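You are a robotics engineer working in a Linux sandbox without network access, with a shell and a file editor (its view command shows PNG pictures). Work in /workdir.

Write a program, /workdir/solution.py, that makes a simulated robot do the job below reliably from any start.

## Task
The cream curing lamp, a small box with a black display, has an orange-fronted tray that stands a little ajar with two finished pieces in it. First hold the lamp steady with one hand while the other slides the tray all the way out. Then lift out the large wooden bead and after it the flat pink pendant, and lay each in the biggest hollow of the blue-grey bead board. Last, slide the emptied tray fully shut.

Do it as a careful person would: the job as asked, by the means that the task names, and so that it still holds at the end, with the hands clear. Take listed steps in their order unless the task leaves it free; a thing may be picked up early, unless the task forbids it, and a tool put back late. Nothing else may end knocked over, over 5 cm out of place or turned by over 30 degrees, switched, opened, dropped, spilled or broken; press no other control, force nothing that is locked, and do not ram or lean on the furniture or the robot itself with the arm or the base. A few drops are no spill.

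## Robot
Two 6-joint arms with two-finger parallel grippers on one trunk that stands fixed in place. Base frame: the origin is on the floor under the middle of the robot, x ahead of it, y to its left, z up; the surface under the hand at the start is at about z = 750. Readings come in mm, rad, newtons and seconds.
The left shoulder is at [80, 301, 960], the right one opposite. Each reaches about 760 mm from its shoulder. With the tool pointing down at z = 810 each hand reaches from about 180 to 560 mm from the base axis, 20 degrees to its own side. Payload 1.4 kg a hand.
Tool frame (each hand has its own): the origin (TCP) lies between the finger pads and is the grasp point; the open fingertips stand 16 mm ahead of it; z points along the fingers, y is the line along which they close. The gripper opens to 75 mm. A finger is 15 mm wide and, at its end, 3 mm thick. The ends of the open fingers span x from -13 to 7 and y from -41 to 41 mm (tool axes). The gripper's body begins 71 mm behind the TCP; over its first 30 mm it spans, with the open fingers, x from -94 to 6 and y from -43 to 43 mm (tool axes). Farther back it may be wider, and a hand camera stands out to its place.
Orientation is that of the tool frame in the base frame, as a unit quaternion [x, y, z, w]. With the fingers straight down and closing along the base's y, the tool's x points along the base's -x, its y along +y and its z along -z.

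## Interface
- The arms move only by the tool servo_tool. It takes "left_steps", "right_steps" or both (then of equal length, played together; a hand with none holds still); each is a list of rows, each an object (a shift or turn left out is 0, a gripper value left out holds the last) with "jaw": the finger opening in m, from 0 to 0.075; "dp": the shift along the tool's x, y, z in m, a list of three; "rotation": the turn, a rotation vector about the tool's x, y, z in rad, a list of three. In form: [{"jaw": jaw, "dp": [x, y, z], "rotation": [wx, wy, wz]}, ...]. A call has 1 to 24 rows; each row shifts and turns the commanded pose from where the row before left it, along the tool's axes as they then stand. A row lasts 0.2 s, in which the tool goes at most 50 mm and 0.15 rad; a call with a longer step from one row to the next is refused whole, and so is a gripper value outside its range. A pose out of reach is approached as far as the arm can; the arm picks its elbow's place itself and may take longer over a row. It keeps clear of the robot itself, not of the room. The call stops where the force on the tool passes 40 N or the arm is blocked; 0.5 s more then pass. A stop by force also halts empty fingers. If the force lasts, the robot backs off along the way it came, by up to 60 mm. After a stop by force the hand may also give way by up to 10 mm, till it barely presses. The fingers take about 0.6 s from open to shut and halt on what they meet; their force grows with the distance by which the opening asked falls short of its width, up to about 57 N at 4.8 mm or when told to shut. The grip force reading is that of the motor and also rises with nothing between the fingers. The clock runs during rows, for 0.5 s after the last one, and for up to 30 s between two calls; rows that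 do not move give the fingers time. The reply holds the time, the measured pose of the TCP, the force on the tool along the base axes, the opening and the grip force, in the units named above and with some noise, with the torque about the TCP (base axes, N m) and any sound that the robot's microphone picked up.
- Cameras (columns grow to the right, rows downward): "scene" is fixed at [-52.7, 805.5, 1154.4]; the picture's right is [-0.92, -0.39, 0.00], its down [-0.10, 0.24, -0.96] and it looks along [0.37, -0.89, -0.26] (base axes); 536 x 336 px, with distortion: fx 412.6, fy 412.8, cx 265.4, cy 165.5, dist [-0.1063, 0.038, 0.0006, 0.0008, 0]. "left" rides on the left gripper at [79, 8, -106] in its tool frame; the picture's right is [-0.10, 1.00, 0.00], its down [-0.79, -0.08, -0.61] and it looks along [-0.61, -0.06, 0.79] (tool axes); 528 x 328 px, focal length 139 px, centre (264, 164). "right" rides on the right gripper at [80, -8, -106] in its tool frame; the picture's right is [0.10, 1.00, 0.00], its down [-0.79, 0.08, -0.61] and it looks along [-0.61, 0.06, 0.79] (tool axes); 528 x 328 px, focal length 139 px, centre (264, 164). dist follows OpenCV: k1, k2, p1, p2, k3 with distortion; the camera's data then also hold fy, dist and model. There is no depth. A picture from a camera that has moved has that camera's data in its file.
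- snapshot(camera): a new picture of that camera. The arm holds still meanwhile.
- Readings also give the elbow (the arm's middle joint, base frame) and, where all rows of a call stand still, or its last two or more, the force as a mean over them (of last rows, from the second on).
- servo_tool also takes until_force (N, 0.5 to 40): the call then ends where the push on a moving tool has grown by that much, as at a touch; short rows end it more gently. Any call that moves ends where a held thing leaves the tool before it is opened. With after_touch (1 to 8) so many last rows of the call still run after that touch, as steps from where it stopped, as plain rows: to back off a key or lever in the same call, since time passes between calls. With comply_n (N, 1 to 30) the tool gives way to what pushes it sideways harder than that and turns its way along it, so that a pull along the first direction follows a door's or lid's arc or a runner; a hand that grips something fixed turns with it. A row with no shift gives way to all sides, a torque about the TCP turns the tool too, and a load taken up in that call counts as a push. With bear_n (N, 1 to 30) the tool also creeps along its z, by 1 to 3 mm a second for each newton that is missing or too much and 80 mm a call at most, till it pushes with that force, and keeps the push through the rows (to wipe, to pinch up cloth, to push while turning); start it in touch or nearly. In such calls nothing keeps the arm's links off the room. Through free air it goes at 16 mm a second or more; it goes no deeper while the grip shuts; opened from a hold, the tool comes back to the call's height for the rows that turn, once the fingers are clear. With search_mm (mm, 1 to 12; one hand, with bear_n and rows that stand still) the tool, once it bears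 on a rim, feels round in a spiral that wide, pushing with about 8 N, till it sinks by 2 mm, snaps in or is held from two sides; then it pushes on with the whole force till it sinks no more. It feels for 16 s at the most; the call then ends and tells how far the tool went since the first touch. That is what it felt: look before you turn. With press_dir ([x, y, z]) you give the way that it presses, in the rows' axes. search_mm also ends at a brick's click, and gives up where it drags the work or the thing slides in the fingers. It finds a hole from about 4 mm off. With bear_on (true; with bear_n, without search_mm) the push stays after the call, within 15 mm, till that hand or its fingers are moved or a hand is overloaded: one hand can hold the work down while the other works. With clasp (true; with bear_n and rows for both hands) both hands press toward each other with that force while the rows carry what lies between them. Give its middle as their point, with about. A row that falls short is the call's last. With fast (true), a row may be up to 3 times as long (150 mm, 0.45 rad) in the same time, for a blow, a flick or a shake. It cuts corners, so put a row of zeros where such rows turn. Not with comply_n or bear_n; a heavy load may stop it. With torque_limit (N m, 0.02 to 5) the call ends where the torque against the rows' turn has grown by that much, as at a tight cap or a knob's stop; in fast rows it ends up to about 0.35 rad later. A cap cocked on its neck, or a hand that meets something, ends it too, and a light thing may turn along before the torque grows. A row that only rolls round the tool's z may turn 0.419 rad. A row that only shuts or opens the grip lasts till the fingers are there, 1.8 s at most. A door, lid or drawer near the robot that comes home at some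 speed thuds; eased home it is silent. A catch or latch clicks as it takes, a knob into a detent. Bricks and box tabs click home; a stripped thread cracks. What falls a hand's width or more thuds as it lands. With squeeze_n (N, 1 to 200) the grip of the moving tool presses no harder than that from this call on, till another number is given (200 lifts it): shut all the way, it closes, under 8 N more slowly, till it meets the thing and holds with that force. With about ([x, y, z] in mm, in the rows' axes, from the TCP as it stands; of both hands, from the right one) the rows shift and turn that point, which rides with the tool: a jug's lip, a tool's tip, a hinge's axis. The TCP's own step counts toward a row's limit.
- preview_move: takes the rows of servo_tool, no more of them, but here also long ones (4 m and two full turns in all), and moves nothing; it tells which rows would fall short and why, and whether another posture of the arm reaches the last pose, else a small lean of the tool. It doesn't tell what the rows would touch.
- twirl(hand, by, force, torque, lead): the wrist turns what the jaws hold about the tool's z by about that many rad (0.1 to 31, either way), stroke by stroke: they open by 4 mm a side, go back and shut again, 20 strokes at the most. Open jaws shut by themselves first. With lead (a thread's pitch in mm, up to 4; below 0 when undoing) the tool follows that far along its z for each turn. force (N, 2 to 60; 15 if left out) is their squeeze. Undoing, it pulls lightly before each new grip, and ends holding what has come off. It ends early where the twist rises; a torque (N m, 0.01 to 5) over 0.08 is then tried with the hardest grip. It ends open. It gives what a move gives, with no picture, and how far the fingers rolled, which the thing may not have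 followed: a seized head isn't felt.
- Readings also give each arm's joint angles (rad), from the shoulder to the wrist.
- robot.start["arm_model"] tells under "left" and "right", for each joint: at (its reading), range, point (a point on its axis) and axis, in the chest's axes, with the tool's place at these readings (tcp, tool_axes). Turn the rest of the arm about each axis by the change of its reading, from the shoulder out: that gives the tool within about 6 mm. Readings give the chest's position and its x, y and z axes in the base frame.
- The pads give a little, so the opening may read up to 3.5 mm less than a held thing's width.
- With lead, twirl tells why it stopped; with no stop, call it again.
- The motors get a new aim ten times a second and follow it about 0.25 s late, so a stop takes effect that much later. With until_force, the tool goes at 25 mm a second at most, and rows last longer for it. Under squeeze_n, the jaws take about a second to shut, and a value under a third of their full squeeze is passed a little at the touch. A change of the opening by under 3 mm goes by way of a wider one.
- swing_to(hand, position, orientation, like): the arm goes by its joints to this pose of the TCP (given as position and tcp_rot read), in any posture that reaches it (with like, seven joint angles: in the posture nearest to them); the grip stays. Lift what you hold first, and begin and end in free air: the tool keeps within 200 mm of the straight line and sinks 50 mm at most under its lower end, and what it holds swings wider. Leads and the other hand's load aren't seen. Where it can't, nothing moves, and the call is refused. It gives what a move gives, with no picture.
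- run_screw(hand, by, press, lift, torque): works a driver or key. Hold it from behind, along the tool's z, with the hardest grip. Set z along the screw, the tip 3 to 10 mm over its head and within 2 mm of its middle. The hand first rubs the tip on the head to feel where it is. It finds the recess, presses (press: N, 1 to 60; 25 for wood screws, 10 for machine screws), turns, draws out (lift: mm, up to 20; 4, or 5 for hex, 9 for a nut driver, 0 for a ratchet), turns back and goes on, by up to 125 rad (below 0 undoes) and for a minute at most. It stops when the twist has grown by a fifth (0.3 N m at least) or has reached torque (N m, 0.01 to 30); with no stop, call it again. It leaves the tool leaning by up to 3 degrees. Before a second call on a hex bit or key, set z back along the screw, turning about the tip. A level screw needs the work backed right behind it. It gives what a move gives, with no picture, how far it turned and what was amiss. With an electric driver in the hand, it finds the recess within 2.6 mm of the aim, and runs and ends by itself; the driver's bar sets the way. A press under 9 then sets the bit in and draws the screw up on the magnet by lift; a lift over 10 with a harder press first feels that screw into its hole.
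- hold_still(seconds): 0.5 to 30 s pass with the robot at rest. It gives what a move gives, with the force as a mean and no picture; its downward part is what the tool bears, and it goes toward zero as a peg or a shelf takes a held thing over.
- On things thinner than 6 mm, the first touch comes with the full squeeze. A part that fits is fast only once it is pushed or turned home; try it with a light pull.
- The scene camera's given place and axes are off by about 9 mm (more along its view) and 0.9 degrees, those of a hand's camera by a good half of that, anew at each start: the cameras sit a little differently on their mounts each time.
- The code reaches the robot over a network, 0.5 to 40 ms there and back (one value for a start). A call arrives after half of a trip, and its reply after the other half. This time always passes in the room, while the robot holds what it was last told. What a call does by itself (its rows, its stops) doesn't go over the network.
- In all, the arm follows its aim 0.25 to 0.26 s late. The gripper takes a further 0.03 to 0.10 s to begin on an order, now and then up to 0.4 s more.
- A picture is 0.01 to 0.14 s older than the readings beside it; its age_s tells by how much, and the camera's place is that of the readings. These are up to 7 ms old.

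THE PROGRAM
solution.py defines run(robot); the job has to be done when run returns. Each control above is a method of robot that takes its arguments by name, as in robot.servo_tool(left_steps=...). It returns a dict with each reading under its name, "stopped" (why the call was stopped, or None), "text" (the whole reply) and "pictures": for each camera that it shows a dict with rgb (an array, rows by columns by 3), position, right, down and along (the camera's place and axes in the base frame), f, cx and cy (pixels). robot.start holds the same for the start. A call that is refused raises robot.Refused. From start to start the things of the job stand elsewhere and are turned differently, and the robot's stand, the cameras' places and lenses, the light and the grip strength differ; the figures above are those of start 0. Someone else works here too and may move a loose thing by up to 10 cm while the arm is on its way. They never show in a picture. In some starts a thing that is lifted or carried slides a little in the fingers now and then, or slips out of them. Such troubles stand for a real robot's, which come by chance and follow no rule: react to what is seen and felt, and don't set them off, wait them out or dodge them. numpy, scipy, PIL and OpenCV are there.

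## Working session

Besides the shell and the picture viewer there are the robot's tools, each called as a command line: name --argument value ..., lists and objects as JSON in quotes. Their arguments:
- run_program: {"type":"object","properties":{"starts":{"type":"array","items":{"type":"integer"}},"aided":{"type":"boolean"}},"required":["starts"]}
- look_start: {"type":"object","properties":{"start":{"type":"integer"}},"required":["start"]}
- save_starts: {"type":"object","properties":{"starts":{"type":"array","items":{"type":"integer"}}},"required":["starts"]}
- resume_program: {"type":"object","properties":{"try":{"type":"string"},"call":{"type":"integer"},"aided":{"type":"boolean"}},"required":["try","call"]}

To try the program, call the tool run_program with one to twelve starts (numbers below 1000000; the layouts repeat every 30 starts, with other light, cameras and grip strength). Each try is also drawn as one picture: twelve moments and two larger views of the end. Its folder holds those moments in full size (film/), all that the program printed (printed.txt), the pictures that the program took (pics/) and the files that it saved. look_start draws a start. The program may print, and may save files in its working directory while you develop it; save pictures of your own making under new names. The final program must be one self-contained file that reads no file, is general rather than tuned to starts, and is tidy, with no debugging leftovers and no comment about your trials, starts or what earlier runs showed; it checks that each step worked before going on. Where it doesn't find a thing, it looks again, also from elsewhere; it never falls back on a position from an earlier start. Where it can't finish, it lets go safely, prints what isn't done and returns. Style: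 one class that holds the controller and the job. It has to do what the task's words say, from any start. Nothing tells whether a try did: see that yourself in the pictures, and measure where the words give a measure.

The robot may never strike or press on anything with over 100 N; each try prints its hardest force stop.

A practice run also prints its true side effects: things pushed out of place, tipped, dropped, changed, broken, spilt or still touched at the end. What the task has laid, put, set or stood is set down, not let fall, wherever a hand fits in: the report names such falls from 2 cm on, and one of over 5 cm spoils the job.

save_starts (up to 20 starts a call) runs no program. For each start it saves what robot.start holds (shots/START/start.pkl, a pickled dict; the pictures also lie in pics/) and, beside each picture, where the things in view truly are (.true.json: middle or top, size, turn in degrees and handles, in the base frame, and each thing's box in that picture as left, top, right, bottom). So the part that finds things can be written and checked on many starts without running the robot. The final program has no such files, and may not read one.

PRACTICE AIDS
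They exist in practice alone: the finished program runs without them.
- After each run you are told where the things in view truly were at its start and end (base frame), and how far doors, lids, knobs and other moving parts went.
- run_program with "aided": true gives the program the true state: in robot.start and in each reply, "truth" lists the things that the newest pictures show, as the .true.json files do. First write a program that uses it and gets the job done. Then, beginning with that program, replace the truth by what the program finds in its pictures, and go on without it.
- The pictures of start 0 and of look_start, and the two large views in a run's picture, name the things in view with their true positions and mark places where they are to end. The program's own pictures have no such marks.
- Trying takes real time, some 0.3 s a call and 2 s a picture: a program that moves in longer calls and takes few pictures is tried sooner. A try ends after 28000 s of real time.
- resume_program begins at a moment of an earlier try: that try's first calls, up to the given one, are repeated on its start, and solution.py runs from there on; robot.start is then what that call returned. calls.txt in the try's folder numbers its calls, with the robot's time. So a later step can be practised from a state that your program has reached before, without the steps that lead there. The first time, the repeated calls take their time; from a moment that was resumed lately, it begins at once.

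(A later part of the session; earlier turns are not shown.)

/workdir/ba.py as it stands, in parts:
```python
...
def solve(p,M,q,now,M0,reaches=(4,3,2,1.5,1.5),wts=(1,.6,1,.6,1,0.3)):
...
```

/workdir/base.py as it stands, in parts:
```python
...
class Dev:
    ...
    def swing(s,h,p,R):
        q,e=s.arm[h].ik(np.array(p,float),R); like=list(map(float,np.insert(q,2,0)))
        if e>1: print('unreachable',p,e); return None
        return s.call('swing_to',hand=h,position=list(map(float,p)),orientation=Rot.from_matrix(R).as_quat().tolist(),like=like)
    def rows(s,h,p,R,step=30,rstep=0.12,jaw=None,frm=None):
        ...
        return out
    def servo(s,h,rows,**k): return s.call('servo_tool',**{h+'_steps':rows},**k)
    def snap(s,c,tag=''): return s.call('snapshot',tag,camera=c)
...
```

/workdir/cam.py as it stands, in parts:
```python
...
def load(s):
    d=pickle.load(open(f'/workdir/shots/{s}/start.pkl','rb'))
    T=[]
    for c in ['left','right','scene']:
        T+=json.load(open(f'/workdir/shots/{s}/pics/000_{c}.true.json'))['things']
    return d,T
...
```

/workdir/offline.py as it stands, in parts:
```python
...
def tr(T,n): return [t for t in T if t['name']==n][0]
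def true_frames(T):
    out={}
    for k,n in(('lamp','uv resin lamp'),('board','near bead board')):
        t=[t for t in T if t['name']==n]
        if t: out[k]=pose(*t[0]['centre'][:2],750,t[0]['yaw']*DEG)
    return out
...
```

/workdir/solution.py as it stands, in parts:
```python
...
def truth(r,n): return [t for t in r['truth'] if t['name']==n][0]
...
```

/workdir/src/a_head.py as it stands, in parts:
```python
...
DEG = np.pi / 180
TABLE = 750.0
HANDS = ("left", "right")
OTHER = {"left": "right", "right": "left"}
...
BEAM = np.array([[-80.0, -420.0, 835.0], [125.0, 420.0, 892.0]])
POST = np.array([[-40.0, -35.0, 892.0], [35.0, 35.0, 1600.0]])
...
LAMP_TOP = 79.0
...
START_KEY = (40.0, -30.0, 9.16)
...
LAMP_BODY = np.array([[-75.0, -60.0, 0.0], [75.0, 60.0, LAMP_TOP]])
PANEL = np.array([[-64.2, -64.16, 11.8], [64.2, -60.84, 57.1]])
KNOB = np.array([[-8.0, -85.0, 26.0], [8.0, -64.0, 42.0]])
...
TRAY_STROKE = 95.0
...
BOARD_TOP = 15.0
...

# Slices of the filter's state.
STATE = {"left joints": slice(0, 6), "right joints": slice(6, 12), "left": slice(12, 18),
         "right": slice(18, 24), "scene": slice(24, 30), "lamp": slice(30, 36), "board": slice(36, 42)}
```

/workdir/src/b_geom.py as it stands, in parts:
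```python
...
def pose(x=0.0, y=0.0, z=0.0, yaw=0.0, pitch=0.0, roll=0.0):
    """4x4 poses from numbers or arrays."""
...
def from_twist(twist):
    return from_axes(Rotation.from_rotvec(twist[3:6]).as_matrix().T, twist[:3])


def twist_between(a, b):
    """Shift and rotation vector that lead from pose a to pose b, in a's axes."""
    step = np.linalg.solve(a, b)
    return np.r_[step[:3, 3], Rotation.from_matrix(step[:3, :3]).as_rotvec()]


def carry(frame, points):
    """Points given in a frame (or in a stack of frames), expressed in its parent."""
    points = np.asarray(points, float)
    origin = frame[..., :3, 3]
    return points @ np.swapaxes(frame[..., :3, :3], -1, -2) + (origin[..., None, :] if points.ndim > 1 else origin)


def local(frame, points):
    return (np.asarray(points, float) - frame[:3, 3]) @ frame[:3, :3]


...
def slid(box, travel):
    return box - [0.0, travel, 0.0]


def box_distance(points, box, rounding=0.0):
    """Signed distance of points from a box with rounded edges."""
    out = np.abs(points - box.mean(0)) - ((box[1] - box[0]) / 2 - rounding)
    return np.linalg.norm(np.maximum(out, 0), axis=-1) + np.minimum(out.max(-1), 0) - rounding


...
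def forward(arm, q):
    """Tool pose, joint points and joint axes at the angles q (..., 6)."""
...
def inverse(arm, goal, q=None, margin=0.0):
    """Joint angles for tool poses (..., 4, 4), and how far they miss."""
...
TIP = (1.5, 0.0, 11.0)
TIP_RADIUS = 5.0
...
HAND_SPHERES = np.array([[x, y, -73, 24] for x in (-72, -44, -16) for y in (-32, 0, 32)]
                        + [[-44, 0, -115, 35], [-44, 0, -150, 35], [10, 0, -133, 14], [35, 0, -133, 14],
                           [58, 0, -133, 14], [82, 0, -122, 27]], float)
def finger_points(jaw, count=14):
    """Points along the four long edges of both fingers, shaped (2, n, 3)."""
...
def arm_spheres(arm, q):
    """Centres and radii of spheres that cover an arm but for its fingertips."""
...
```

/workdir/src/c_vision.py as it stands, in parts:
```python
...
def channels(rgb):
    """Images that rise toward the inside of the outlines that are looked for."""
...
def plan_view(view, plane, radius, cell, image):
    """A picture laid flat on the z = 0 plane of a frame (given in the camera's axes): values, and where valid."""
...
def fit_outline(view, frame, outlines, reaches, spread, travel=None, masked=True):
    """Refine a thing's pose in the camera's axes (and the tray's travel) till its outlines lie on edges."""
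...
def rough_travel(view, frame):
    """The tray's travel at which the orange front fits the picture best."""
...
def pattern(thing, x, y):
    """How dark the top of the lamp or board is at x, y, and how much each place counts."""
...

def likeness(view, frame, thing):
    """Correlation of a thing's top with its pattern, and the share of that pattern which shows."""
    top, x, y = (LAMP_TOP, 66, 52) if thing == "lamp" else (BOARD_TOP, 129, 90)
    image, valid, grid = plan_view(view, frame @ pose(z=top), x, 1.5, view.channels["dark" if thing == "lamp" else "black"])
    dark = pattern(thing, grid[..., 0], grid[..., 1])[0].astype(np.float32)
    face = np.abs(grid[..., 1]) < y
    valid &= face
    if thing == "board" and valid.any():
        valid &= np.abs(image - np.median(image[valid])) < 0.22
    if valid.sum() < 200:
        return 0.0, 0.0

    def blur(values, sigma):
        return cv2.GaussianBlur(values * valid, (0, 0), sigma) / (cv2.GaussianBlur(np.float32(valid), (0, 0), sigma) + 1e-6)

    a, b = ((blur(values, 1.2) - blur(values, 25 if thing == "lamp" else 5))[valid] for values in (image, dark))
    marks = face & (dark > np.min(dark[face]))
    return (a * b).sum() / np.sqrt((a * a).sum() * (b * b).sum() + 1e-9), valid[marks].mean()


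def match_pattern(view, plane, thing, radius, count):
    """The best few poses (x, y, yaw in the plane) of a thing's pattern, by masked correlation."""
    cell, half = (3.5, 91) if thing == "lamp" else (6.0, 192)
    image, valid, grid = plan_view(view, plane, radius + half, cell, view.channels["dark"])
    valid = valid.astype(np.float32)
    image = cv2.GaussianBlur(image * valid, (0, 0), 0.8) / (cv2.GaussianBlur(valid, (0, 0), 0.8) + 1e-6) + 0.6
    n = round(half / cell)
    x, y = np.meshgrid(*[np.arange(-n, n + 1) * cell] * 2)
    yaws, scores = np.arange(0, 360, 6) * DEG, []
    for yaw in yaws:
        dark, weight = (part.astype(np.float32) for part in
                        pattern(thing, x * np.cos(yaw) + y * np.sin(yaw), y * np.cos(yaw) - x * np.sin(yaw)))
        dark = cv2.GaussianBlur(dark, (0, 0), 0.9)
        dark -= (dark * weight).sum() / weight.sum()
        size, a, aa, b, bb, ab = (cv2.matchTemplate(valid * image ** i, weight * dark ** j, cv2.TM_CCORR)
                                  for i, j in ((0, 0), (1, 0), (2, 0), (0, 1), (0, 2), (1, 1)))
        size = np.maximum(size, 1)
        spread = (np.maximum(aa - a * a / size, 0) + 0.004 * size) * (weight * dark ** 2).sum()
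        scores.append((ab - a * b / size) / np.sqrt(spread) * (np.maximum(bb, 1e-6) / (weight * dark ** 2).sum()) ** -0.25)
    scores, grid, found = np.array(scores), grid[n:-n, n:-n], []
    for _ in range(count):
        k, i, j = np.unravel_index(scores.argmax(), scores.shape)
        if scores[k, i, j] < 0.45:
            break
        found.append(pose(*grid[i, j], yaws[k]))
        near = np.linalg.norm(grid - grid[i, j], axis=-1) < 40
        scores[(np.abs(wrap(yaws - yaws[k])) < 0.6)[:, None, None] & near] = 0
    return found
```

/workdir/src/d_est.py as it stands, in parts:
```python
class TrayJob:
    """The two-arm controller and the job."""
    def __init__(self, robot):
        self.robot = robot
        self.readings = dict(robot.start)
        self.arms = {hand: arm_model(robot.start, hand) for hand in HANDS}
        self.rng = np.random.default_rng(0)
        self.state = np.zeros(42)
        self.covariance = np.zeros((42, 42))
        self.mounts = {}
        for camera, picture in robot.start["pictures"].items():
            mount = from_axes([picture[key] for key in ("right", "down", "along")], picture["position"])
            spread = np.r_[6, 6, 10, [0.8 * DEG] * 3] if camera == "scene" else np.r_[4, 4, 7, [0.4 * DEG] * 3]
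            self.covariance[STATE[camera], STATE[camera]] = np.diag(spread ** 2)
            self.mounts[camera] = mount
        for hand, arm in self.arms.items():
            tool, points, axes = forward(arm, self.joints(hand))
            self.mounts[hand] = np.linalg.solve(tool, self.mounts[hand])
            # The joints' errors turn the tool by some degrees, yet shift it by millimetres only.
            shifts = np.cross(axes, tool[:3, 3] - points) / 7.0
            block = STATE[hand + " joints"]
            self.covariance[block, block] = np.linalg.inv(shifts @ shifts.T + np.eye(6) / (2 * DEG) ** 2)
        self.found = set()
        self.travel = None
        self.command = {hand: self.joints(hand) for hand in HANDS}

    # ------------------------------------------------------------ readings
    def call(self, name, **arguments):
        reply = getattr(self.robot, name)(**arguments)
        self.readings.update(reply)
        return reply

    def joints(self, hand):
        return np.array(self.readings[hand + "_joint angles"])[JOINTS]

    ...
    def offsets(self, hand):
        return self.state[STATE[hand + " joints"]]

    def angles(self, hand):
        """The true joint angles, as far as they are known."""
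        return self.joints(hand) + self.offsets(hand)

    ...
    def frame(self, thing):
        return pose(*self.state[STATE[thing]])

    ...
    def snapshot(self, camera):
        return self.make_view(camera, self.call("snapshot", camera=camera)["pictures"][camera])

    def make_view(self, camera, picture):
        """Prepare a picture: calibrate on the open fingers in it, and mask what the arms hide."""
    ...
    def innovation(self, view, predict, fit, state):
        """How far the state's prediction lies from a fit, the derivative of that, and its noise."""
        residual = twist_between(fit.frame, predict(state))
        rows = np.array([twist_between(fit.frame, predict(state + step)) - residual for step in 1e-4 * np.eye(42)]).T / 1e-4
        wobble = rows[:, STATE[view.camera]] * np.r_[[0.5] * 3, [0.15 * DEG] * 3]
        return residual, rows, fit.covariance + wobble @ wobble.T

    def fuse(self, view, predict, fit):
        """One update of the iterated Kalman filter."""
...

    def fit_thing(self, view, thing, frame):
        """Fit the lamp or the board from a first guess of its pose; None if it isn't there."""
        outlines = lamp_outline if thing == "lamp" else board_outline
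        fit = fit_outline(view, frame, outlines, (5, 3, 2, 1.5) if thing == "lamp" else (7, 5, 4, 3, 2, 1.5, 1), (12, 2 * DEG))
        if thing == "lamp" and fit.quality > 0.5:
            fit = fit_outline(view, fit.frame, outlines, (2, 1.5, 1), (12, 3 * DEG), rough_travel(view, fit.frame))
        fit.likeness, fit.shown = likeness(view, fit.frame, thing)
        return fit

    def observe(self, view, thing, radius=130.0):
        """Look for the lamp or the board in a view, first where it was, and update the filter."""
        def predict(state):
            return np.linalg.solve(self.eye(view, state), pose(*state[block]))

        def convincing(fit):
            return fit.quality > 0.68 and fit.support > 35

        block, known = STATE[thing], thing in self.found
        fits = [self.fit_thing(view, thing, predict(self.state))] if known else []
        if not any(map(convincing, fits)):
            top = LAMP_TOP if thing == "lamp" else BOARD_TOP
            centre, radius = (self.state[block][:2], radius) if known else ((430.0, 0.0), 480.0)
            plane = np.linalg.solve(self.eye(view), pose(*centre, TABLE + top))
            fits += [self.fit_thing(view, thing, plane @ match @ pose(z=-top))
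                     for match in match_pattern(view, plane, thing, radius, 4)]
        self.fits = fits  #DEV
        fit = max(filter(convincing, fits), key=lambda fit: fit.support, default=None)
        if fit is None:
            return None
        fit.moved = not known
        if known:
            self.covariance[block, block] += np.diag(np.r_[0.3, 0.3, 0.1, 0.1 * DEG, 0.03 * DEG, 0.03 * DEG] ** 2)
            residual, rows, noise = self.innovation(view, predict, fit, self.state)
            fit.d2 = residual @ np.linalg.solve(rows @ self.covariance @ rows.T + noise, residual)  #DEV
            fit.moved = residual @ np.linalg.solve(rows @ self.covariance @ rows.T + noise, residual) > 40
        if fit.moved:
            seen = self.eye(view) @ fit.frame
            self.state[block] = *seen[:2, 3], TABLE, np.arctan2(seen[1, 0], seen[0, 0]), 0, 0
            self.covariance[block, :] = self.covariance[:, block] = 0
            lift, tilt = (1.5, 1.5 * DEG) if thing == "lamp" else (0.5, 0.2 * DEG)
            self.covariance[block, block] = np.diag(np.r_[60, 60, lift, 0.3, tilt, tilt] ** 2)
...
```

```bash
cd /workdir && cat > ed.py <<'E'
def sub(f,a,b):
    f='/workdir/src/'+f; s=open(f).read(); assert s.count(a)==1,(f,a,s.count(a)); open(f,'w').write(s.replace(a,b))
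def cut(f,a,b,new):
    f='/workdir/src/'+f; s=open(f).read(); i=s.index(a); j=s.index(b,i) if b else len(s); open(f,'w').write(s[:i]+new+s[j:])
E
python3 - <<'E'
from ed import *
cut('c_vision.py','def likeness(','def match_pattern(','''def likeness(view, frame, thing):
    """Correlation of a thing's top with its pattern; for the lamp, the lesser of display and key."""
    top, x, y = (LAMP_TOP, 66, 52) if thing == "lamp" else (BOARD_TOP, 129, 90)
    image, valid, grid = plan_view(view, frame @ pose(z=top), x, 1.5, view.channels["dark" if thing == "lamp" else "black"])
    dark = pattern(thing, grid[..., 0], grid[..., 1])[0].astype(np.float32)
    valid &= np.abs(grid[..., 1]) < y
    if thing == "board" and valid.any():
        valid &= np.abs(image - np.median(image[valid])) < 0.22

    def blur(values, sigma):
        return cv2.GaussianBlur(values * valid, (0, 0), sigma) / (cv2.GaussianBlur(np.float32(valid), (0, 0), sigma) + 1e-6)

    a, b = (blur(values, 1.2) - blur(values, 12 if thing == "lamp" else 5) for values in (image, dark))
    scores = []
    for part in (grid[..., 0] < 18, grid[..., 0] > 18) if thing == "lamp" else (np.abs(grid[..., 1]) < y,):
        use = part & valid
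        shown = use[part & (dark > 0)].mean() > 0.4
        scores.append((a * b)[use].sum() / np.sqrt((a * a)[use].sum() * (b * b)[use].sum() + 1e-9) if shown else 0.0)
    return min(scores)


''')
cut('d_est.py','    def fit_thing(',None,'''    def fit_thing(self, view, thing, frame):
        """Fit the lamp or the board from a first guess of its pose in the camera's axes."""
        spread = (12, 2.5 * DEG)
        if thing == "lamp":
            fit = fit_outline(view, frame, lamp_outline, (5, 3, 2, 1.5), spread)
            if fit.quality > 0.4:
                fit = fit_outline(view, fit.frame, lamp_outline, (2, 1.5, 1), spread, rough_travel(view, fit.frame))
        else:
            fit = fit_outline(view, frame, board_outline, (7, 5, 4, 3, 2, 1.5, 1), spread)
        fit.likeness = likeness(view, fit.frame, thing)
        quality, support, alike = (0.55, 40, 0.75) if thing == "lamp" else (0.7, 60, 0.35)
        fit.sure = fit.quality > quality and fit.support > support and fit.likeness > alike
        return fit

    def observe(self, view, thing, search=True):
        """Look for the lamp or the board in a view, first where it was; the fit, or None."""
        def predict(state):
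            return np.linalg.solve(self.eye(view, state), pose(*state[block]))

        def surprise(fit):
            residual, rows, noise = self.innovation(view, predict, fit, self.state)
            return residual @ np.linalg.solve(rows @ self.covariance @ rows.T + noise, residual)

        block, known, fit = STATE[thing], thing in self.found, None
        self.fits = []  #DEV
        if known:
            self.covariance[block, block] += np.diag(np.r_[0.3, 0.3, 0.1, 0.1 * DEG, 0.03 * DEG, 0.03 * DEG] ** 2)
            fit = self.fit_thing(view, thing, predict(self.state))
            self.fits = [fit]  #DEV
            fit.d2 = surprise(fit)  #DEV
            if fit.quality < 0.7 or fit.support < 22 or surprise(fit) > 25:
                fit = None
        if fit is None and search:
            top = LAMP_TOP if thing == "lamp" else BOARD_TOP
            centre, radius = (self.state[block][:2], 140.0) if known else ((430.0, 0.0), 480.0)
            plane = np.linalg.solve(self.eye(view), pose(*centre, TABLE + top))
            fits = [self.fit_thing(view, thing, plane @ match @ pose(z=-top))
                    for match in match_pattern(view, plane, thing, radius, 4)]
            self.fits += fits  #DEV
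            for f in fits: f.d2 = surprise(f) if known else 0  #DEV
            fit = max((fit for fit in fits if fit.sure), key=lambda fit: fit.support * fit.likeness, default=None)
        self.note(view, thing, fit)  #DEV
        if fit is None:
            return None
        if not known or surprise(fit) > 40:
            seen = self.eye(view) @ fit.frame
            self.state[block] = *seen[:2, 3], TABLE, np.arctan2(seen[1, 0], seen[0, 0]), 0, 0
            self.covariance[block, :] = self.covariance[:, block] = 0
            lift, tilt = (1.5, 1.5 * DEG) if thing == "lamp" else (0.5, 0.2 * DEG)
            self.covariance[block, block] = np.diag(np.r_[60, 60, lift, 0.3, tilt, tilt] ** 2)
        self.fuse(view, predict, fit)
        self.found.add(thing)
        if fit.travel is not None:
            self.travel = fit.travel
        return fit

    def note(self, view, thing, fit): pass  #DEV
''')
sub('d_est.py',"np.r_[[0.5] * 3, [0.15 * DEG] * 3]","np.r_[0.5, 0.5, 0.004 * np.linalg.norm(fit.frame[:3, 3]), [0.15 * DEG] * 3]")
sub('d_est.py',"        self.command = {hand: self.joints(hand) for hand in HANDS}\n","        self.command = dict.fromkeys(HANDS)\n")
sub('a_head.py',"# Slices of",'''# Height of the fingertips on the way from place to place: above the lamp and the jars.
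TRANSIT = TABLE + 108.0
# A plan that costs more than this is out of reach or too tight.
COST_LIMIT = 12.0

# Slices of''')
E
cat >> src/b_geom.py <<'E'


def tool_pose(x, y, z, yaw, lean=0.0, tilt=0.0, point=TIP):
    """The tool with a point of it at x, y, z: fingers down, camera looking toward yaw, leaning that way."""
    return pose(x, y, z, yaw, -lean, tilt) @ np.diag([-1.0, 1, -1, 1]) @ pose(*(-np.array(point)))


def drawn_back(goal, height):
    """The tool drawn back along its fingers till their tips are at that height."""
    return goal @ pose(z=(height - carry(goal, TIP)[..., 2]) / goal[..., 2, 2])


def slant(goal):
    return np.arccos(np.clip(-goal[..., 2, 2], -1, 1))


def crowding(gap, wanted):
    """Cost of a clearance: none from the wanted gap on, too much at touch."""
    return 1.5 * COST_LIMIT * (np.maximum(wanted - gap, 0) / wanted) ** 2


def sphere_gap(a, b):
    """Least distance between two sets of spheres (centres, radii)."""
    squares = (a[0] ** 2).sum(-1)[..., None] + (b[0] ** 2).sum(-1) - 2 * a[0] @ b[0].T
    return (np.sqrt(np.maximum(squares, 0)) - a[1][:, None] - b[1]).min((-1, -2))
E
cat > src/e_move.py <<'E'

    # ------------------------------------------------------------ moving

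    def follow(self, hand, path, jaw=None, press=False):
        """Run through joint angles, leading each joint by the lag that its friction causes."""
        arm, q = self.arms[hand], self.joints(hand)
        if self.command[hand] is None:
            self.take_command(hand)
        reach = np.linalg.norm(self.tool(hand)[:2, 3] - arm.base)
        drag = np.array([0.12, 0.15 + reach / 900, 0.05 + reach / 1300, 0.15, 0.18, 0.22]) * DEG
        lag = np.clip(self.command[hand] - q, -2 * drag, 2 * drag)
        aim, rows = forward(arm, self.command[hand])[0], []
        for target in np.asarray(path) - self.offsets(hand):
            lag = np.clip(lag + 4 * (target - q), np.minimum(-drag, lag), np.maximum(drag, lag))
            q, goal = target, forward(arm, target + lag)[0]
            step = twist_between(aim, goal)
            for left in range(int(max(np.linalg.norm(step[:3]) / 48, np.linalg.norm(step[3:]) / 0.145)) + 1, 0, -1):
                step = twist_between(aim, goal) / left
                rows.append({"dp": (step[:3] / 1000).tolist(), "rotation": step[3:].tolist()})
                aim = aim @ from_twist(step)
        if jaw is not None:
            rows[0]["jaw"] = jaw / 1000
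        self.command[hand] = q + lag
        for first in range(0, len(rows), 24):
            if self.call("servo_tool", **{hand + "_steps": rows[first:first + 24]})["stopped"]:
                self.command[hand] = None
                raise RuntimeError(f"the {hand} hand was stopped: {self.readings['stopped']}")

    def take_command(self, hand):
        """Set the arm's commanded pose, unknown at the start and after a stop, to a known one."""
        q = self.joints(hand)
        here = forward(self.arms[hand], q)[0]
        try:
            self.call("swing_to", hand=hand, position=here[:3, 3].tolist(), like=np.insert(q, 2, 0.0).tolist(),
                      orientation=Rotation.from_matrix(here[:3, :3]).as_quat().tolist())
        except self.robot.Refused as refusal:
            print(f"The {hand} arm goes on from its measured pose: {refusal}")
        self.command[hand] = q

    def miss(self, hand, goal):
        """The way from the fingertips to where the goal has them."""
        return carry(goal, TIP) - carry(self.tool(hand), TIP)

    def move(self, hand, goal, step=20.0, within=None, jaw=None):
        """Go straight to a pose in rows of the given length; then correct till it is met within so many mm."""
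        for _ in range(6 if within else 1):
            here = self.tool(hand)
            way = twist_between(here, goal)
            count = int(max(np.linalg.norm(way[:3]) / step, np.linalg.norm(way[3:]) / 0.1)) + 1
            poses = np.array([here @ from_twist(way * (k + 1) / count) for k in range(count)])
            path, short = inverse(self.arms[hand], poses, np.tile(self.angles(hand), (count, 1)), 0.03)
            if short.max() > 5:
                raise RuntimeError(f"the {hand} hand cannot reach its goal")
            self.follow(hand, path, jaw)
            jaw = None
            if within and np.linalg.norm(self.miss(hand, goal)) < within:
                break

    def rise(self, hand):
        """Draw the hand back along its fingers to the transit height."""
        here = self.tool(hand)
        if carry(here, TIP)[2] < TRANSIT - 8:
            self.move(hand, drawn_back(here, TRANSIT), 14)

    def go(self, hand, goal, jaw=None, step=40.0):
        """Go by the joints, at transit height or above, to a pose up there."""
        self.rise(hand)
        arm, start = self.arms[hand], self.angles(hand)
        end, short = inverse(arm, goal, margin=0.05)
        if short > 5:
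            raise RuntimeError(f"the {hand} hand cannot reach its goal")
        line = np.linspace(start, end, 60)
        tools = forward(arm, line)[0]
        lengths = np.linalg.norm(np.diff(tools[:, :3, 3], axis=0), axis=1).sum(), np.linalg.norm(end - start)
        share = np.linspace(0, 1, int(max(lengths[0] / step, lengths[1] / 0.13)) + 3)[1:, None]
        heights = carry(tools[[0, -1]], TIP)[:, 2]
        other, options = arm_spheres(self.arms[OTHER[hand]], self.angles(OTHER[hand])), []
        for arch, early in ((0, 1), (0, 2), (50, 2), (110, 2), (110, 0.5)):
            path = start + (end - start) * np.c_[np.tile(share, 5), 1 - (1 - share) ** early]
            tools = forward(arm, path)[0]
            height = heights[0] + np.diff(heights) * share[:, 0] + arch * np.sin(np.pi * share[:, 0])
            tools[:, 2, 3] += height - carry(tools, TIP)[:, 2]
            path = inverse(arm, tools, path, 0.04)[0]
            spheres = arm_spheres(arm, path)
            gap = min(sphere_gap(spheres, other).min(), self.frame_gap(spheres).min() + 15)
            options.append((min(gap, 30), path))
            if gap >= 30:
                break
        self.follow(hand, max(options, key=lambda option: option[0])[1], jaw)
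        if np.linalg.norm(self.miss(hand, goal)) > 25:
            self.command[hand] = None
            raise RuntimeError(f"the {hand} hand fell short of its goal")

    def park(self, hand):
        """Tuck the hand in at its own side, high above the table."""
        side = 1 if hand == "left" else -1
        goal = tool_pose(self.arms[hand].base[0] + 190, self.arms[hand].base[1] + 120 * side, TABLE + 230, 0.56 * side, 0.15)
        if np.linalg.norm(self.miss(hand, goal)) > 20:
            self.go(hand, goal, jaw=75)

    def grip(self, hand, jaw, **options):
        self.call("servo_tool", **{hand + "_steps": [{"jaw": jaw / 1000}]}, **options)

    # ------------------------------------------------------------ planning

    def search(self, cost, low, high):
        """The parameters between low and high that cost least, and their cost."""
        low, high = np.array(low, float), np.array(high, float)
        trials = self.rng.uniform(low, high, (500, len(low)))
        costs = cost(*trials.T)
        for spread in (0.15, 0.08, 0.04, 0.02):
            best = np.argsort(costs)[:10]
            more = np.repeat(trials[best], 12, 0)
            more = np.clip(more + spread * (high - low) * self.rng.normal(size=more.shape), low, high)
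            trials, costs = np.r_[trials[best], more], np.r_[costs[best], cost(*more.T)]
        return trials[costs.argmin()], costs.min()

    def frame_gap(self, spheres):
        """Least distance of the hand from the robot's own beam and post."""
        count = len(HAND_SPHERES)
        return np.min([box_distance(spheres[0][..., :count, :], box) - spheres[1][:count] for box in (BEAM, POST)], (0, -1))

    def lamp_gap(self, points, radii, travel):
        """Least distance of spheres from the lamp's body, and from the tray's front."""
        points = local(self.frame("lamp"), points)
        front = np.minimum(box_distance(points, slid(PANEL, travel)), box_distance(points, slid(KNOB, travel), 5))
        return (box_distance(points, LAMP_BODY, 6) - radii).min(-1), (front - radii).min(-1)

    def strain(self, hand, goal, travel=None, other=None):
        """Cost of tool poses for reach and for the room round the hand's body and camera."""
        q, short = inverse(self.arms[hand], goal, margin=0.09)
        spheres = arm_spheres(self.arms[hand], q)
        cost = np.where(short > 0.5, COST_LIMIT + short, 0) + 5 * np.maximum(0.9 - q[..., 2], 0) ** 2
        cost += crowding(self.frame_gap(spheres), 25)
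        cost += 0.3 * crowding((spheres[0][..., 2] - spheres[1]).min(-1) - TABLE, 70)
        if "lamp" in self.found and travel is not None:
            cost += crowding(np.minimum(*self.lamp_gap(*spheres, travel)), 12)
        if other is not None:
            cost += crowding(sphere_gap(spheres, other) + 5, 50)
        return cost

    def look_at(self, hand, point, distance, avoid=()):
        """Take a picture of a point from about that distance, from as steeply above as the arm allows."""
        mount, here = self.mounts[hand], self.tool(hand)

        def goal(x, y, z, yaw, lean):
            return tool_pose(point[0] + x, point[1] + y, z, yaw, lean)

        def cost(*v):
            tool = goal(*v)
            eye = tool @ mount
            ray = point - eye[:, :3, 3]
            right, down, ahead = np.einsum("ni,nij->jn", ray, eye[:, :3, :3])
            length = np.linalg.norm(ray, axis=1)
            total = 25 * (np.arctan2(down, ahead) + 0.47) ** 2 + 6 * np.arctan2(right, ahead) ** 2
            total += 12 * np.log(length / distance) ** 2 + 3 * np.arccos(-ray[:, 2] / length) ** 2
            total += 0.1 * (3 - np.einsum("nij,ij->n", tool[:, :3, :3], here[:3, :3]))
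            for earlier in avoid:
                total += 4 * np.exp(-((eye[:, :3, 3] - earlier) ** 2).sum(1) / 90 ** 2)
            return total + self.strain(hand, tool)

        self.park(OTHER[hand])
        best = self.search(cost, (-260, -260, TRANSIT, -np.pi, -0.15), (160, 260, TABLE + 300, np.pi, 0.6))[0]
        self.go(hand, goal(*best), jaw=75)
        return self.snapshot(hand)
E
cat > src/f_tray.py <<'E'

    # ------------------------------------------------------------ finding the lamp and the board

    def inspect(self, hand, thing):
        """Measure the lamp or the board with one hand's camera, from elsewhere if need be."""
        eyes = []
        for distance in (215, 290, 360):
            middle = (0, -20 - 0.3 * (self.travel or 0), LAMP_TOP) if thing == "lamp" else (0, 15, BOARD_TOP)
            view = self.look_at(hand, carry(self.frame(thing), middle), distance + 40 * (thing == "board"), eyes)
            fit = self.observe(view, thing)
            if fit and fit.sure:
                return view
            eyes.append(self.eye(view)[:3, 3])
        self.found.discard(thing)
        self.survey(thing)
        return None

    def survey(self, thing):
        """Search the table for the lamp or the board."""
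        spots = [("left", 430, 100), ("right", 450, -160), ("right", 300, -350), ("left", 560, 180), ("right", 560, -20),
                 ("left", 300, 330), ("right", 500, -380), ("left", 300, 0)]
        for hand, x, y in spots[thing == "board":] + spots[:thing == "board"]:
            if thing in self.found:
                return
            self.observe(self.look_at(hand, np.array([x, y, TABLE]), 380), thing)
        if thing not in self.found:
            raise RuntimeError(f"the {thing} was not found")

    def find_things(self):
        views = [self.make_view(camera, picture) for camera, picture in self.robot.start["pictures"].items()]
        for thing in ("lamp", "board"):
            for view in views:
                self.observe(view, thing)
        self.survey("board")
        self.inspect("right", "board")
        self.survey("lamp")
        for hand in ("right", "left"):
            self.inspect(hand, "lamp")

    def read_travel(self, *hands):
        """How far the tray stands out, by the first picture that shows it; None if none does."""
        for camera in hands:
            fit = self.observe(self.snapshot(camera), "lamp")
            if fit and fit.travel is not None:
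                return fit.travel
        return None

    # ------------------------------------------------------------ the tray

    def hook_poses(self, v, travel):
        """Poses in which one finger dips in behind the tray's front, and has drawn it all the way out."""
        x, gap, yaw, lean, tilt, swing = v
        point = (TIP[0], np.sign(np.cos(yaw)) * HOOK_JAW / 2, TIP[2])
        point = np.broadcast_arrays(*point)
        inside = tool_pose(x, PANEL[1, 1] - travel + gap, 47, yaw, lean, tilt, point)
        outside = tool_pose(x, PANEL[1, 1] - TRAY_STROKE, 47, yaw, lean, tilt + swing, point)
        # A tilted finger meets the front's top edge before its tip does.
        outside[..., 1, 3] += np.maximum(0, 10 * outside[..., 1, 2] / -outside[..., 2, 2])
        return self.frame("lamp") @ inside, self.frame("lamp") @ outside

    def plan_opening(self):
        """Choose the hand that pulls, its hook, and where and how the other presses on the lamp."""
        lamp, travel, plans = self.frame("lamp"), self.travel, []
        fingers = finger_points(HOOK_JAW).reshape(-1, 3)

        def hook_cost(*v):
            inside, outside = self.hook_poses(v, travel)
            cost = 0.5 * (v[0] / 40) ** 2 + 4 * (v[2] - heading) ** 2 + 2 * v[3] ** 2 + 6 * v[4] ** 2 + 3 * v[5] ** 2
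            gap = np.min([self.lamp_gap(carry(inside @ pose(z=-back), fingers), 0, travel) for back in (0, 8, 25)], (0, 1))
            cost += crowding(gap, 5) + 0.1 * crowding(gap, 8)
            return cost + np.max([self.strain(puller, inside, travel), self.strain(puller, outside, TRAY_STROKE),
                                  *(self.strain(puller, drawn_back(end, TRANSIT)) for end in (inside, outside))], 0)

        def hold_cost(x, y, yaw, lean, tilt):
            hold = lamp @ tool_pose(x, y, LAMP_TOP + TIP_RADIUS, yaw, lean, tilt)
            cost = (x ** 2 + (y - 20) ** 2) / 50 ** 2 + 5 * slant(hold) ** 2
            cost += crowding(np.hypot(x - START_KEY[0], y - START_KEY[1]) - 20, 20)
            return cost + np.maximum(self.strain(OTHER[puller], hold, travel, swept),
                                     self.strain(OTHER[puller], drawn_back(hold, TRANSIT + 10), None, swept))

        for puller in HANDS:
            for heading in (0, np.pi):
                hook, cost = self.search(hook_cost, (-42, 2, heading - 0.4, -0.2, -0.3, -0.3),
                                         (42, max(min(travel - 4, 14), 3), heading + 0.4, 0.55, 0.3, 0.3))
                if cost < COST_LIMIT:
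                    ends = np.array(self.hook_poses(hook, travel))
                    q = inverse(self.arms[puller], np.r_[ends, drawn_back(ends, TRANSIT)])[0]
                    centres, radii = arm_spheres(self.arms[puller], q)
                    swept = centres.reshape(-1, 3), np.tile(radii, 4)
                    hold, more = self.search(hold_cost, (-58, -8, -np.pi, -0.3, -0.55), (58, 43, np.pi, 0.6, 0.55))
                    plans.append(SimpleNamespace(cost=cost + more, puller=puller, holder=OTHER[puller], hook=hook,
                                                 hold=tool_pose(*hold[:2], LAMP_TOP + TIP_RADIUS, *hold[2:])))
        if not plans:
            raise RuntimeError("the tray is out of reach")
        return min(plans, key=lambda plan: plan.cost)

    def lamp_stays(self, hand):
        """Check by a new picture that the lamp still stands where the plan has it."""
        marks = np.array([[-60, 0, 0], [60, 0, 0]])
        before = carry(self.frame("lamp"), marks)
        if not any(self.observe(self.snapshot(camera), "lamp") for camera in (hand, "scene", OTHER[hand])):
            raise RuntimeError("the lamp is not to be seen where it was")
        if np.linalg.norm(carry(self.frame("lamp"), marks) - before, axis=1).max() > 15:
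            raise RuntimeError("the lamp has been moved")

    def hold_lamp(self, hand, hold):
        """Press the shut fingertips on the lamp's top."""
        self.go(hand, drawn_back(self.frame("lamp") @ hold, TRANSIT + 10), jaw=75)
        self.lamp_stays(hand)
        goal = self.frame("lamp") @ hold
        self.move(hand, pose(z=8) @ goal, 10, within=3, jaw=0)
        self.move(hand, pose(z=-12) @ goal, 4)
        self.note2('hold', hand, goal)  #DEV
        if abs(self.miss(hand, goal)[2]) > 6:
            raise RuntimeError("the hand does not rest on the lamp")

    def push_on(self, hand, goal, way, beyond):
        """Slide the tray to where the goal has the fingers, and lean on its stop by aiming beyond."""
        self.move(hand, goal, 5)
        self.note2('slid', hand, goal)  #DEV
        self.move(hand, pose(*(way * beyond)) @ goal, 2.5)
        self.note2('leaned', hand, goal)  #DEV

    def open_tray(self):
        if self.travel is None:
            raise RuntimeError("the tray's front was not seen")
        plan = self.plan_opening()
        self.say('plan', plan.cost, plan.puller, plan.hook, plan.hold[:3, 3], slant(plan.hold))  #DEV
        hand = plan.puller
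        self.park(hand)
        self.hold_lamp(plan.holder, plan.hold)
        self.go(hand, drawn_back(self.hook_poses(plan.hook, self.travel)[0], TRANSIT), jaw=HOOK_JAW)
        self.lamp_stays(hand)
        inside = self.hook_poses(plan.hook, self.travel)[0]
        self.move(hand, inside @ pose(z=-24), 12)
        self.observe(self.snapshot(hand), "lamp", search=False)
        inside, outside = self.hook_poses(plan.hook, self.travel)
        self.move(hand, inside @ pose(z=-20), 8, within=2)
        self.move(hand, inside, 5)
        self.note2('hook', hand, inside)  #DEV
        if np.linalg.norm(self.miss(hand, inside)) > 7:
            raise RuntimeError("the finger did not get in behind the tray's front")
        way = -self.frame("lamp")[:3, 1]
        for beyond in (4, 10, 18):
            self.push_on(hand, outside, way, beyond)
            self.travel = TRAY_STROKE + min(-self.miss(hand, outside) @ way, 0)
            travel = self.read_travel(hand) or self.travel
            self.say('travel', travel)  #DEV
            if travel > TRAY_STROKE - 1.5:
                break
        self.move(hand, pose(*(-6 * way)) @ outside, 3)
        self.rise(hand)
        self.move(plan.holder, pose(z=10) @ self.frame("lamp") @ plan.hold, 4)
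        self.rise(plan.holder)
        self.park(plan.holder)
        if travel < TRAY_STROKE - 3:
            raise RuntimeError("the tray did not come all the way out")

    def push_pose(self, x, z, yaw, lean, tilt, travel):
        """The shut fingers against the outside of the tray's front, in the lamp's frame."""
        tool = tool_pose(x, 0, z, yaw, lean, tilt)
        points = carry(tool, finger_points(0, 30).reshape(-1, 3))
        tool[..., 1, 3] += PANEL[0, 1] - travel - np.where(points[..., 2] < PANEL[1, 2] + 1, points[..., 1], -99).max(-1)
        return tool

    def plan_shutting(self):
        lamp, travel, plans = self.frame("lamp"), self.travel, []
        fingers = finger_points(0).reshape(-1, 3)

        def ends(x, z, yaw, lean, tilt, more_lean, more_tilt):
            return self.push_pose(x, z, yaw, lean + more_lean, tilt + more_tilt, travel), self.push_pose(x, z, yaw, lean, tilt, 0)

        def cost(*v):
            out, shut = ends(*v)
            total = (v[0] / 60) ** 2 + 2 * slant(shut) ** 2 + 3 * (v[5] ** 2 + v[6] ** 2) + ((v[1] - 38) / 15) ** 2
            points = carry(shut, fingers)
            total += crowding(box_distance(points[:, fingers[:, 2] < -8], LAMP_BODY + [[0, 0, 62], [0, 0, 0]], 6).min(1), 7)
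            for tool, at in ((out, travel), (shut, 0)):
                total += crowding(box_distance(carry(tool, fingers), slid(KNOB, at)).min(1), 6)
            above = drawn_back(pose(*(-14 * lamp[:3, 1])) @ lamp @ out, TRANSIT)
            total += crowding(np.min([self.lamp_gap(carry(above @ pose(z=z), fingers), 0, travel)[1] for z in (40, 55)], 0), 8)
            return total + np.max([self.strain(hand, pose(*(-14 * lamp[:3, 1])) @ lamp @ out, travel), self.strain(hand, above),
                                   self.strain(hand, lamp @ shut, 0), self.strain(hand, drawn_back(lamp @ shut, TRANSIT))], 0)

        for hand in HANDS:
            v, total = self.search(cost, (-48, 30, -np.pi, -0.25, -0.45, -0.3, -0.3), (48, 46, np.pi, 0.5, 0.45, 0.3, 0.3))
            plans.append((total, hand, *ends(*v)))
            self.say('shut plan', total, hand, v)  #DEV
        return min(plans, key=lambda plan: plan[0])

    def shut_tray(self):
        cost, hand, out, shut = self.plan_shutting()
        self.park(OTHER[hand])
        clear = pose(y=-14)
        self.go(hand, drawn_back(self.frame("lamp") @ clear @ out, TRANSIT), jaw=75)
        self.lamp_stays(hand)
        lamp = self.frame("lamp")
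        self.move(hand, lamp @ clear @ out @ pose(z=-30), 12, within=4, jaw=0)
        self.move(hand, lamp @ clear @ out, 8)
        for beyond in (4, 10, 18):
            self.push_on(hand, lamp @ shut, lamp[:3, 1], beyond)
            travel = self.read_travel(hand)
            self.say('travel', travel)  #DEV
            if travel is None or travel < 1:
                break
        self.move(hand, lamp @ clear @ shut, 5)
        self.inspect(hand, "lamp")
        if self.travel > 2:
            raise RuntimeError("the tray is not fully shut")

    def note2(self, *a): pass  #DEV
    def say(self, *a): pass  #DEV
E
python3 - <<'E'
from ed import *
sub('a_head.py',"# A plan that","HOOK_JAW = 40.0\n# A plan that")
E
cat > t5.py <<'E'
from offline import *
from cam import load
np.set_printoptions(precision=2)
def setup(s):
    d,T=load(s); F=true_frames(T); J=TrayJob(SimpleNamespace(start=d))
    for k in F: J.state[STATE[k]][:4]=*F[k][:3,3],np.arctan2(F[k][1,0],F[k][0,0]); J.found.add(k)
    if 'board' not in F:
        w=tr(T,'near bead board big well'); f=pose(*w['top'][:2],750,w['yaw']*DEG)@pose(y=-44.8); J.state[STATE['board']][:4]=*f[:3,3],w['yaw']*DEG; J.found.add('board')
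    J.travel=tr(T,'uv lamp tray')['now']; return J,T
if __name__=='__main__':
  for s in map(int,sys.argv[1:]):
    J,T=setup(s); t=time.time()
    p=J.plan_opening(); t1=time.time(); J.travel=95; c=J.plan_shutting()
    print(s,'%.1f'%p.cost,p.puller,p.hook,carry(p.hold,TIP)[:2].round(),round(slant(p.hold)/DEG),'| shut %.1f'%c[0],c[1],carry(c[3],TIP).round(),round(slant(c[2])/DEG),round(slant(c[3])/DEG),'t %.1f %.1f'%(t1-t,time.time()-t1))
E
export OMP_NUM_THREADS=1; (python3 t5.py $(seq 0 14) > /tmp/o1.txt &  sleep 1; python3 t5.py $(seq 15 29) > /tmp/o2.txt; wait); cat /tmp/o1.txt /tmp/o2.txt
```

```text
0 1.9 right [18.47  8.23  3.13  0.4  -0.11 -0.07] [-37.  37.] 11 | shut 0.4 left [ 24. -68.  43.] 12 15 t 1.6 0.6
1 0.9 left [17.19  6.69 -0.    0.07  0.02 -0.24] [-18.  33.] 15 | shut 4.6 left [ 40. -70.  43.] 29 24 t 1.7 0.6
2 0.3 left [-4.8   7.72  3.13  0.06 -0.06  0.06] [ 0. 28.] 10 | shut 0.3 left [-22. -70.  37.] 18 16 t 1.6 0.6
3 0.4 left [-12.76   7.08   3.12   0.06  -0.04  -0.03] [ 1. 39.] 9 | shut 0.2 left [-21. -70.  39.] 10 12 t 1.3 0.6
4 0.4 left [ 2.15  7.77  3.15 -0.   -0.07  0.01] [ 5. 37.] 11 | shut 0.4 left [-23. -68.  39.] 10 18 t 1.6 0.6
5 1.3 left [23.91  7.43  3.14  0.34 -0.17  0.24] [ 8. 35.] 8 | shut 0.8 left [ 39. -70.  41.] 19 14 t 1.7 0.6
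6 0.2 right [-6.8   8.11 -0.02  0.03  0.09 -0.02] [ 5. 28.] 4 | shut 0.3 left [-22. -70.  41.] 6 12 t 1.8 0.7
7 2.9 left [ 3.57  6.94  3.15 -0.03 -0.03 -0.02] [31. 15.] 38 | shut 0.3 left [-22. -70.  37.] 18 14 t 1.6 0.6
8 0.4 right [-4.98  8.38  0.02  0.22  0.08  0.  ] [-7. 28.] 11 | shut 0.3 left [-21. -70.  41.] 7 13 t 1.8 0.6
9 0.2 right [-0.68  7.55  0.    0.02  0.05 -0.05] [-5. 31.] 5 | shut 0.3 left [-21. -70.  41.] 7 13 t 1.8 0.6
10 0.7 left [ 3.57  6.94  3.15 -0.03 -0.03 -0.02] [-2. 33.] 19 | shut 0.3 right [ 22. -70.  34.] 12 11 t 1.8 0.6
11 0.2 right [-2.99  8.35 -0.04 -0.07  0.09 -0.09] [ 4. 24.] 5 | shut 0.3 left [-24. -70.  40.] 10 15 t 1.9 0.7
12 1.9 left [ 2.24  8.08  3.16  0.16 -0.1   0.1 ] [36. 37.] 27 | shut 0.3 left [-22. -70.  35.] 14 13 t 1.6 0.6
13 0.3 left [ 5.7   8.3   3.16  0.01 -0.09 -0.02] [-3. 22.] 8 | shut 0.3 left [ 18. -70.  38.] 15 12 t 1.5 0.7
14 0.5 right [ 4.71  8.04 -0.   -0.07  0.13  0.02] [-14.  35.] 9 | shut 0.3 left [-22. -70.  37.] 5 11 t 1.7 0.6
15 0.2 left [ 2.65  7.39  3.14  0.02 -0.04 -0.03] [ 2. 30.] 6 | shut 0.3 left [-23. -70.  38.] 15 14 t 1.7 0.6
16 2.3 right [ 5.14  8.13  3.2   0.45 -0.17  0.03] [-42.  41.] 12 | shut 0.4 left [ 24. -69.  36.] 20 18 t 1.7 0.6
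17 0.3 left [ 4.45  8.85  3.17  0.03 -0.08  0.04] [-3. 27.] 9 | shut 0.3 left [ 18. -70.  41.] 9 13 t 1.6 0.6
18 1.2 right [15.27  7.84  0.03 -0.12  0.13 -0.14] [-35.  35.] 13 | shut 0.3 left [ 22. -69.  37.] 17 16 t 1.8 0.6
19 1.9 right [ 3.36  8.29  3.17  0.35 -0.14 -0.01] [-17.  43.] 24 | shut 0.4 right [ 26. -70.  38.] 13 16 t 1.8 0.6
20 0.3 left [ 4.45  8.85  3.17  0.03 -0.08  0.04] [-4. 31.] 6 | shut 0.3 left [-23. -70.  38.] 15 14 t 1.7 0.6
21 0.3 right [ 1.43  7.95 -0.    0.02  0.08 -0.03] [11. 35.] 8 | shut 0.3 right [ 21. -69.  40.] 19 17 t 1.9 0.6
22 0.4 left [-8.07  7.25  3.13  0.08 -0.04 -0.04] [ 3. 24.] 13 | shut 0.3 left [-23. -70.  38.] 15 14 t 1.7 0.6
23 0.3 left [ 5.63  7.83  3.16  0.03 -0.07 -0.02] [-0. 27.] 5 | shut 0.3 left [-23. -70.  38.] 15 14 t 1.7 0.6
24 0.2 left [ 5.58  8.23  3.13  0.02 -0.1  -0.04] [ 1. 38.] 1 | shut 0.3 left [-20. -70.  40.] 16 13 t 1.7 0.6
25 2.4 left [ 3.57  6.94  3.15 -0.03 -0.03 -0.02] [35. 35.] 34 | shut 0.4 right [ 22. -70.  34.] 21 15 t 1.7 0.7
26 0.4 right [-19.54   8.27   3.15  -0.1   -0.12   0.14] [ 3. 29.] 2 | shut 0.3 left [ 20. -70.  40.] 10 12 t 1.9 0.6
27 0.3 left [ 4.45  8.85  3.17  0.03 -0.08  0.04] [-3. 35.] 5 | shut 0.2 left [ 19. -70.  39.] 15 13 t 1.7 0.6
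28 2.8 left [ 3.57  6.94  3.15 -0.03 -0.03 -0.02] [34. 38.] 37 | shut 0.4 right [ 22. -70.  38.] 23 20 t 2.0 1.0
29 0.2 right [ 1.2   7.48  0.    0.05  0.05 -0.06] [-1. 28.] 6 | shut 0.3 right [ 22. -70.  38.] 18 16 t 1.9 0.6
```

```bash
cd /workdir && cat > dev.py <<'E'


import pickle, traceback
np.set_printoptions(suppress=True, precision=1, linewidth=200)
class Logged:
    def __init__(s, r): s.r=r; s.start=r.start; s.Refused=r.Refused; s.log=[('start',{},r.start)]; s.truth={}; s.take(r.start)
    def take(s,r):
        for t in r.get('truth',[]) or []:
            if t['name']=='resin pendant' and (('resin pendant' not in s.truth and t['centre'][2]<760) or any(np.hypot(*(np.array(t['centre'][:2])-o))<4 for o in s.__dict__.setdefault('others',[]))):
                s.__dict__.setdefault('others',[]).append(np.array(t['centre'][:2])); continue
            if t['name']=='resin pendant' and t['centre'][2]<755 and len(s.log)<2:
                s.__dict__.setdefault('others',[]).append(np.array(t['centre'][:2])); continue
            s.truth[t['name']]=t
    def __getattr__(s,n):
        def f(**k):
            r=getattr(s.r,n)(**k); s.log.append((n,k,r)); s.take(r)
            if r.get('stopped') or 'sound' in r['text'] or 'short' in r['text']: print('  !!',len(s.log)-1,n,r.get('stopped'),[l for l in r['text'].split('\n') if not l.startswith(('left_','right_','chest','time','truth'))][:4])
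            return r
        return f
class DevJob(TrayJob):
    def say(s,*a): print('[%d t%.0f]'%(len(s.robot.log)-1,s.readings['time_s']),*[round(float(x),1) if isinstance(x,float) else x for x in a])
    def note(s,view,thing,fit):
        s.say('see',view.camera,thing,'OK' if fit else '--',' '.join('%.2f/%d/%.2f/d%.0f'%(f.quality,f.support,f.likeness,f.d2) for f in s.fits if f is fit or f is s.fits[0]),'trav',fit and fit.travel and float(fit.travel),s.robot.truth.get('uv lamp tray',{}).get('now'))
        s.robot.log.append(('state',{'thing':thing,'ok':bool(fit)},{'state':s.state.copy(),'eye':s.eye(view)}))
    def note2(s,tag,hand,goal):
        s.say(tag,hand,'miss(lamp axes)',s.miss(hand,goal)@s.frame('lamp')[:3,:3],'F',np.array(s.readings[hand+'_contact_force'])@s.frame('lamp')[:3,:3],'slant',slant(goal)/DEG,'w',s.jaw(hand))
        s.robot.log.append(('note',{'tag':tag,'hand':hand},{'goal':goal,'tool':s.tool(hand),'state':s.state.copy()}))
def run(robot):
    R=Logged(robot); J=DevJob(R)
    try: dev_main(J)
    except Exception: traceback.print_exc(file=__import__('sys').stdout)
    finally: pickle.dump(R.log,open('log.pkl','wb'))
E
cat > m1.py <<'E'
def dev_main(J):
    J.find_things(); J.say('lamp',J.state[30:33],J.state[33:36]/DEG,'board',J.state[36:39],J.state[39:]/DEG)
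    J.open_tray()
    for h in HANDS:
        for d in (170,230):
            v=J.look_at(h,carry(J.frame('lamp'),(0,-110,20)),d); J.observe(v,'lamp')
    J.snapshot('scene')
    J.shut_tray()
E
cat > mk.sh <<'E'
cat src/[a-y]_*.py dev.py $1 > solution.py; python3 -m py_compile solution.py
E
sh mk.sh m1.py
```

```text
(no output)
```

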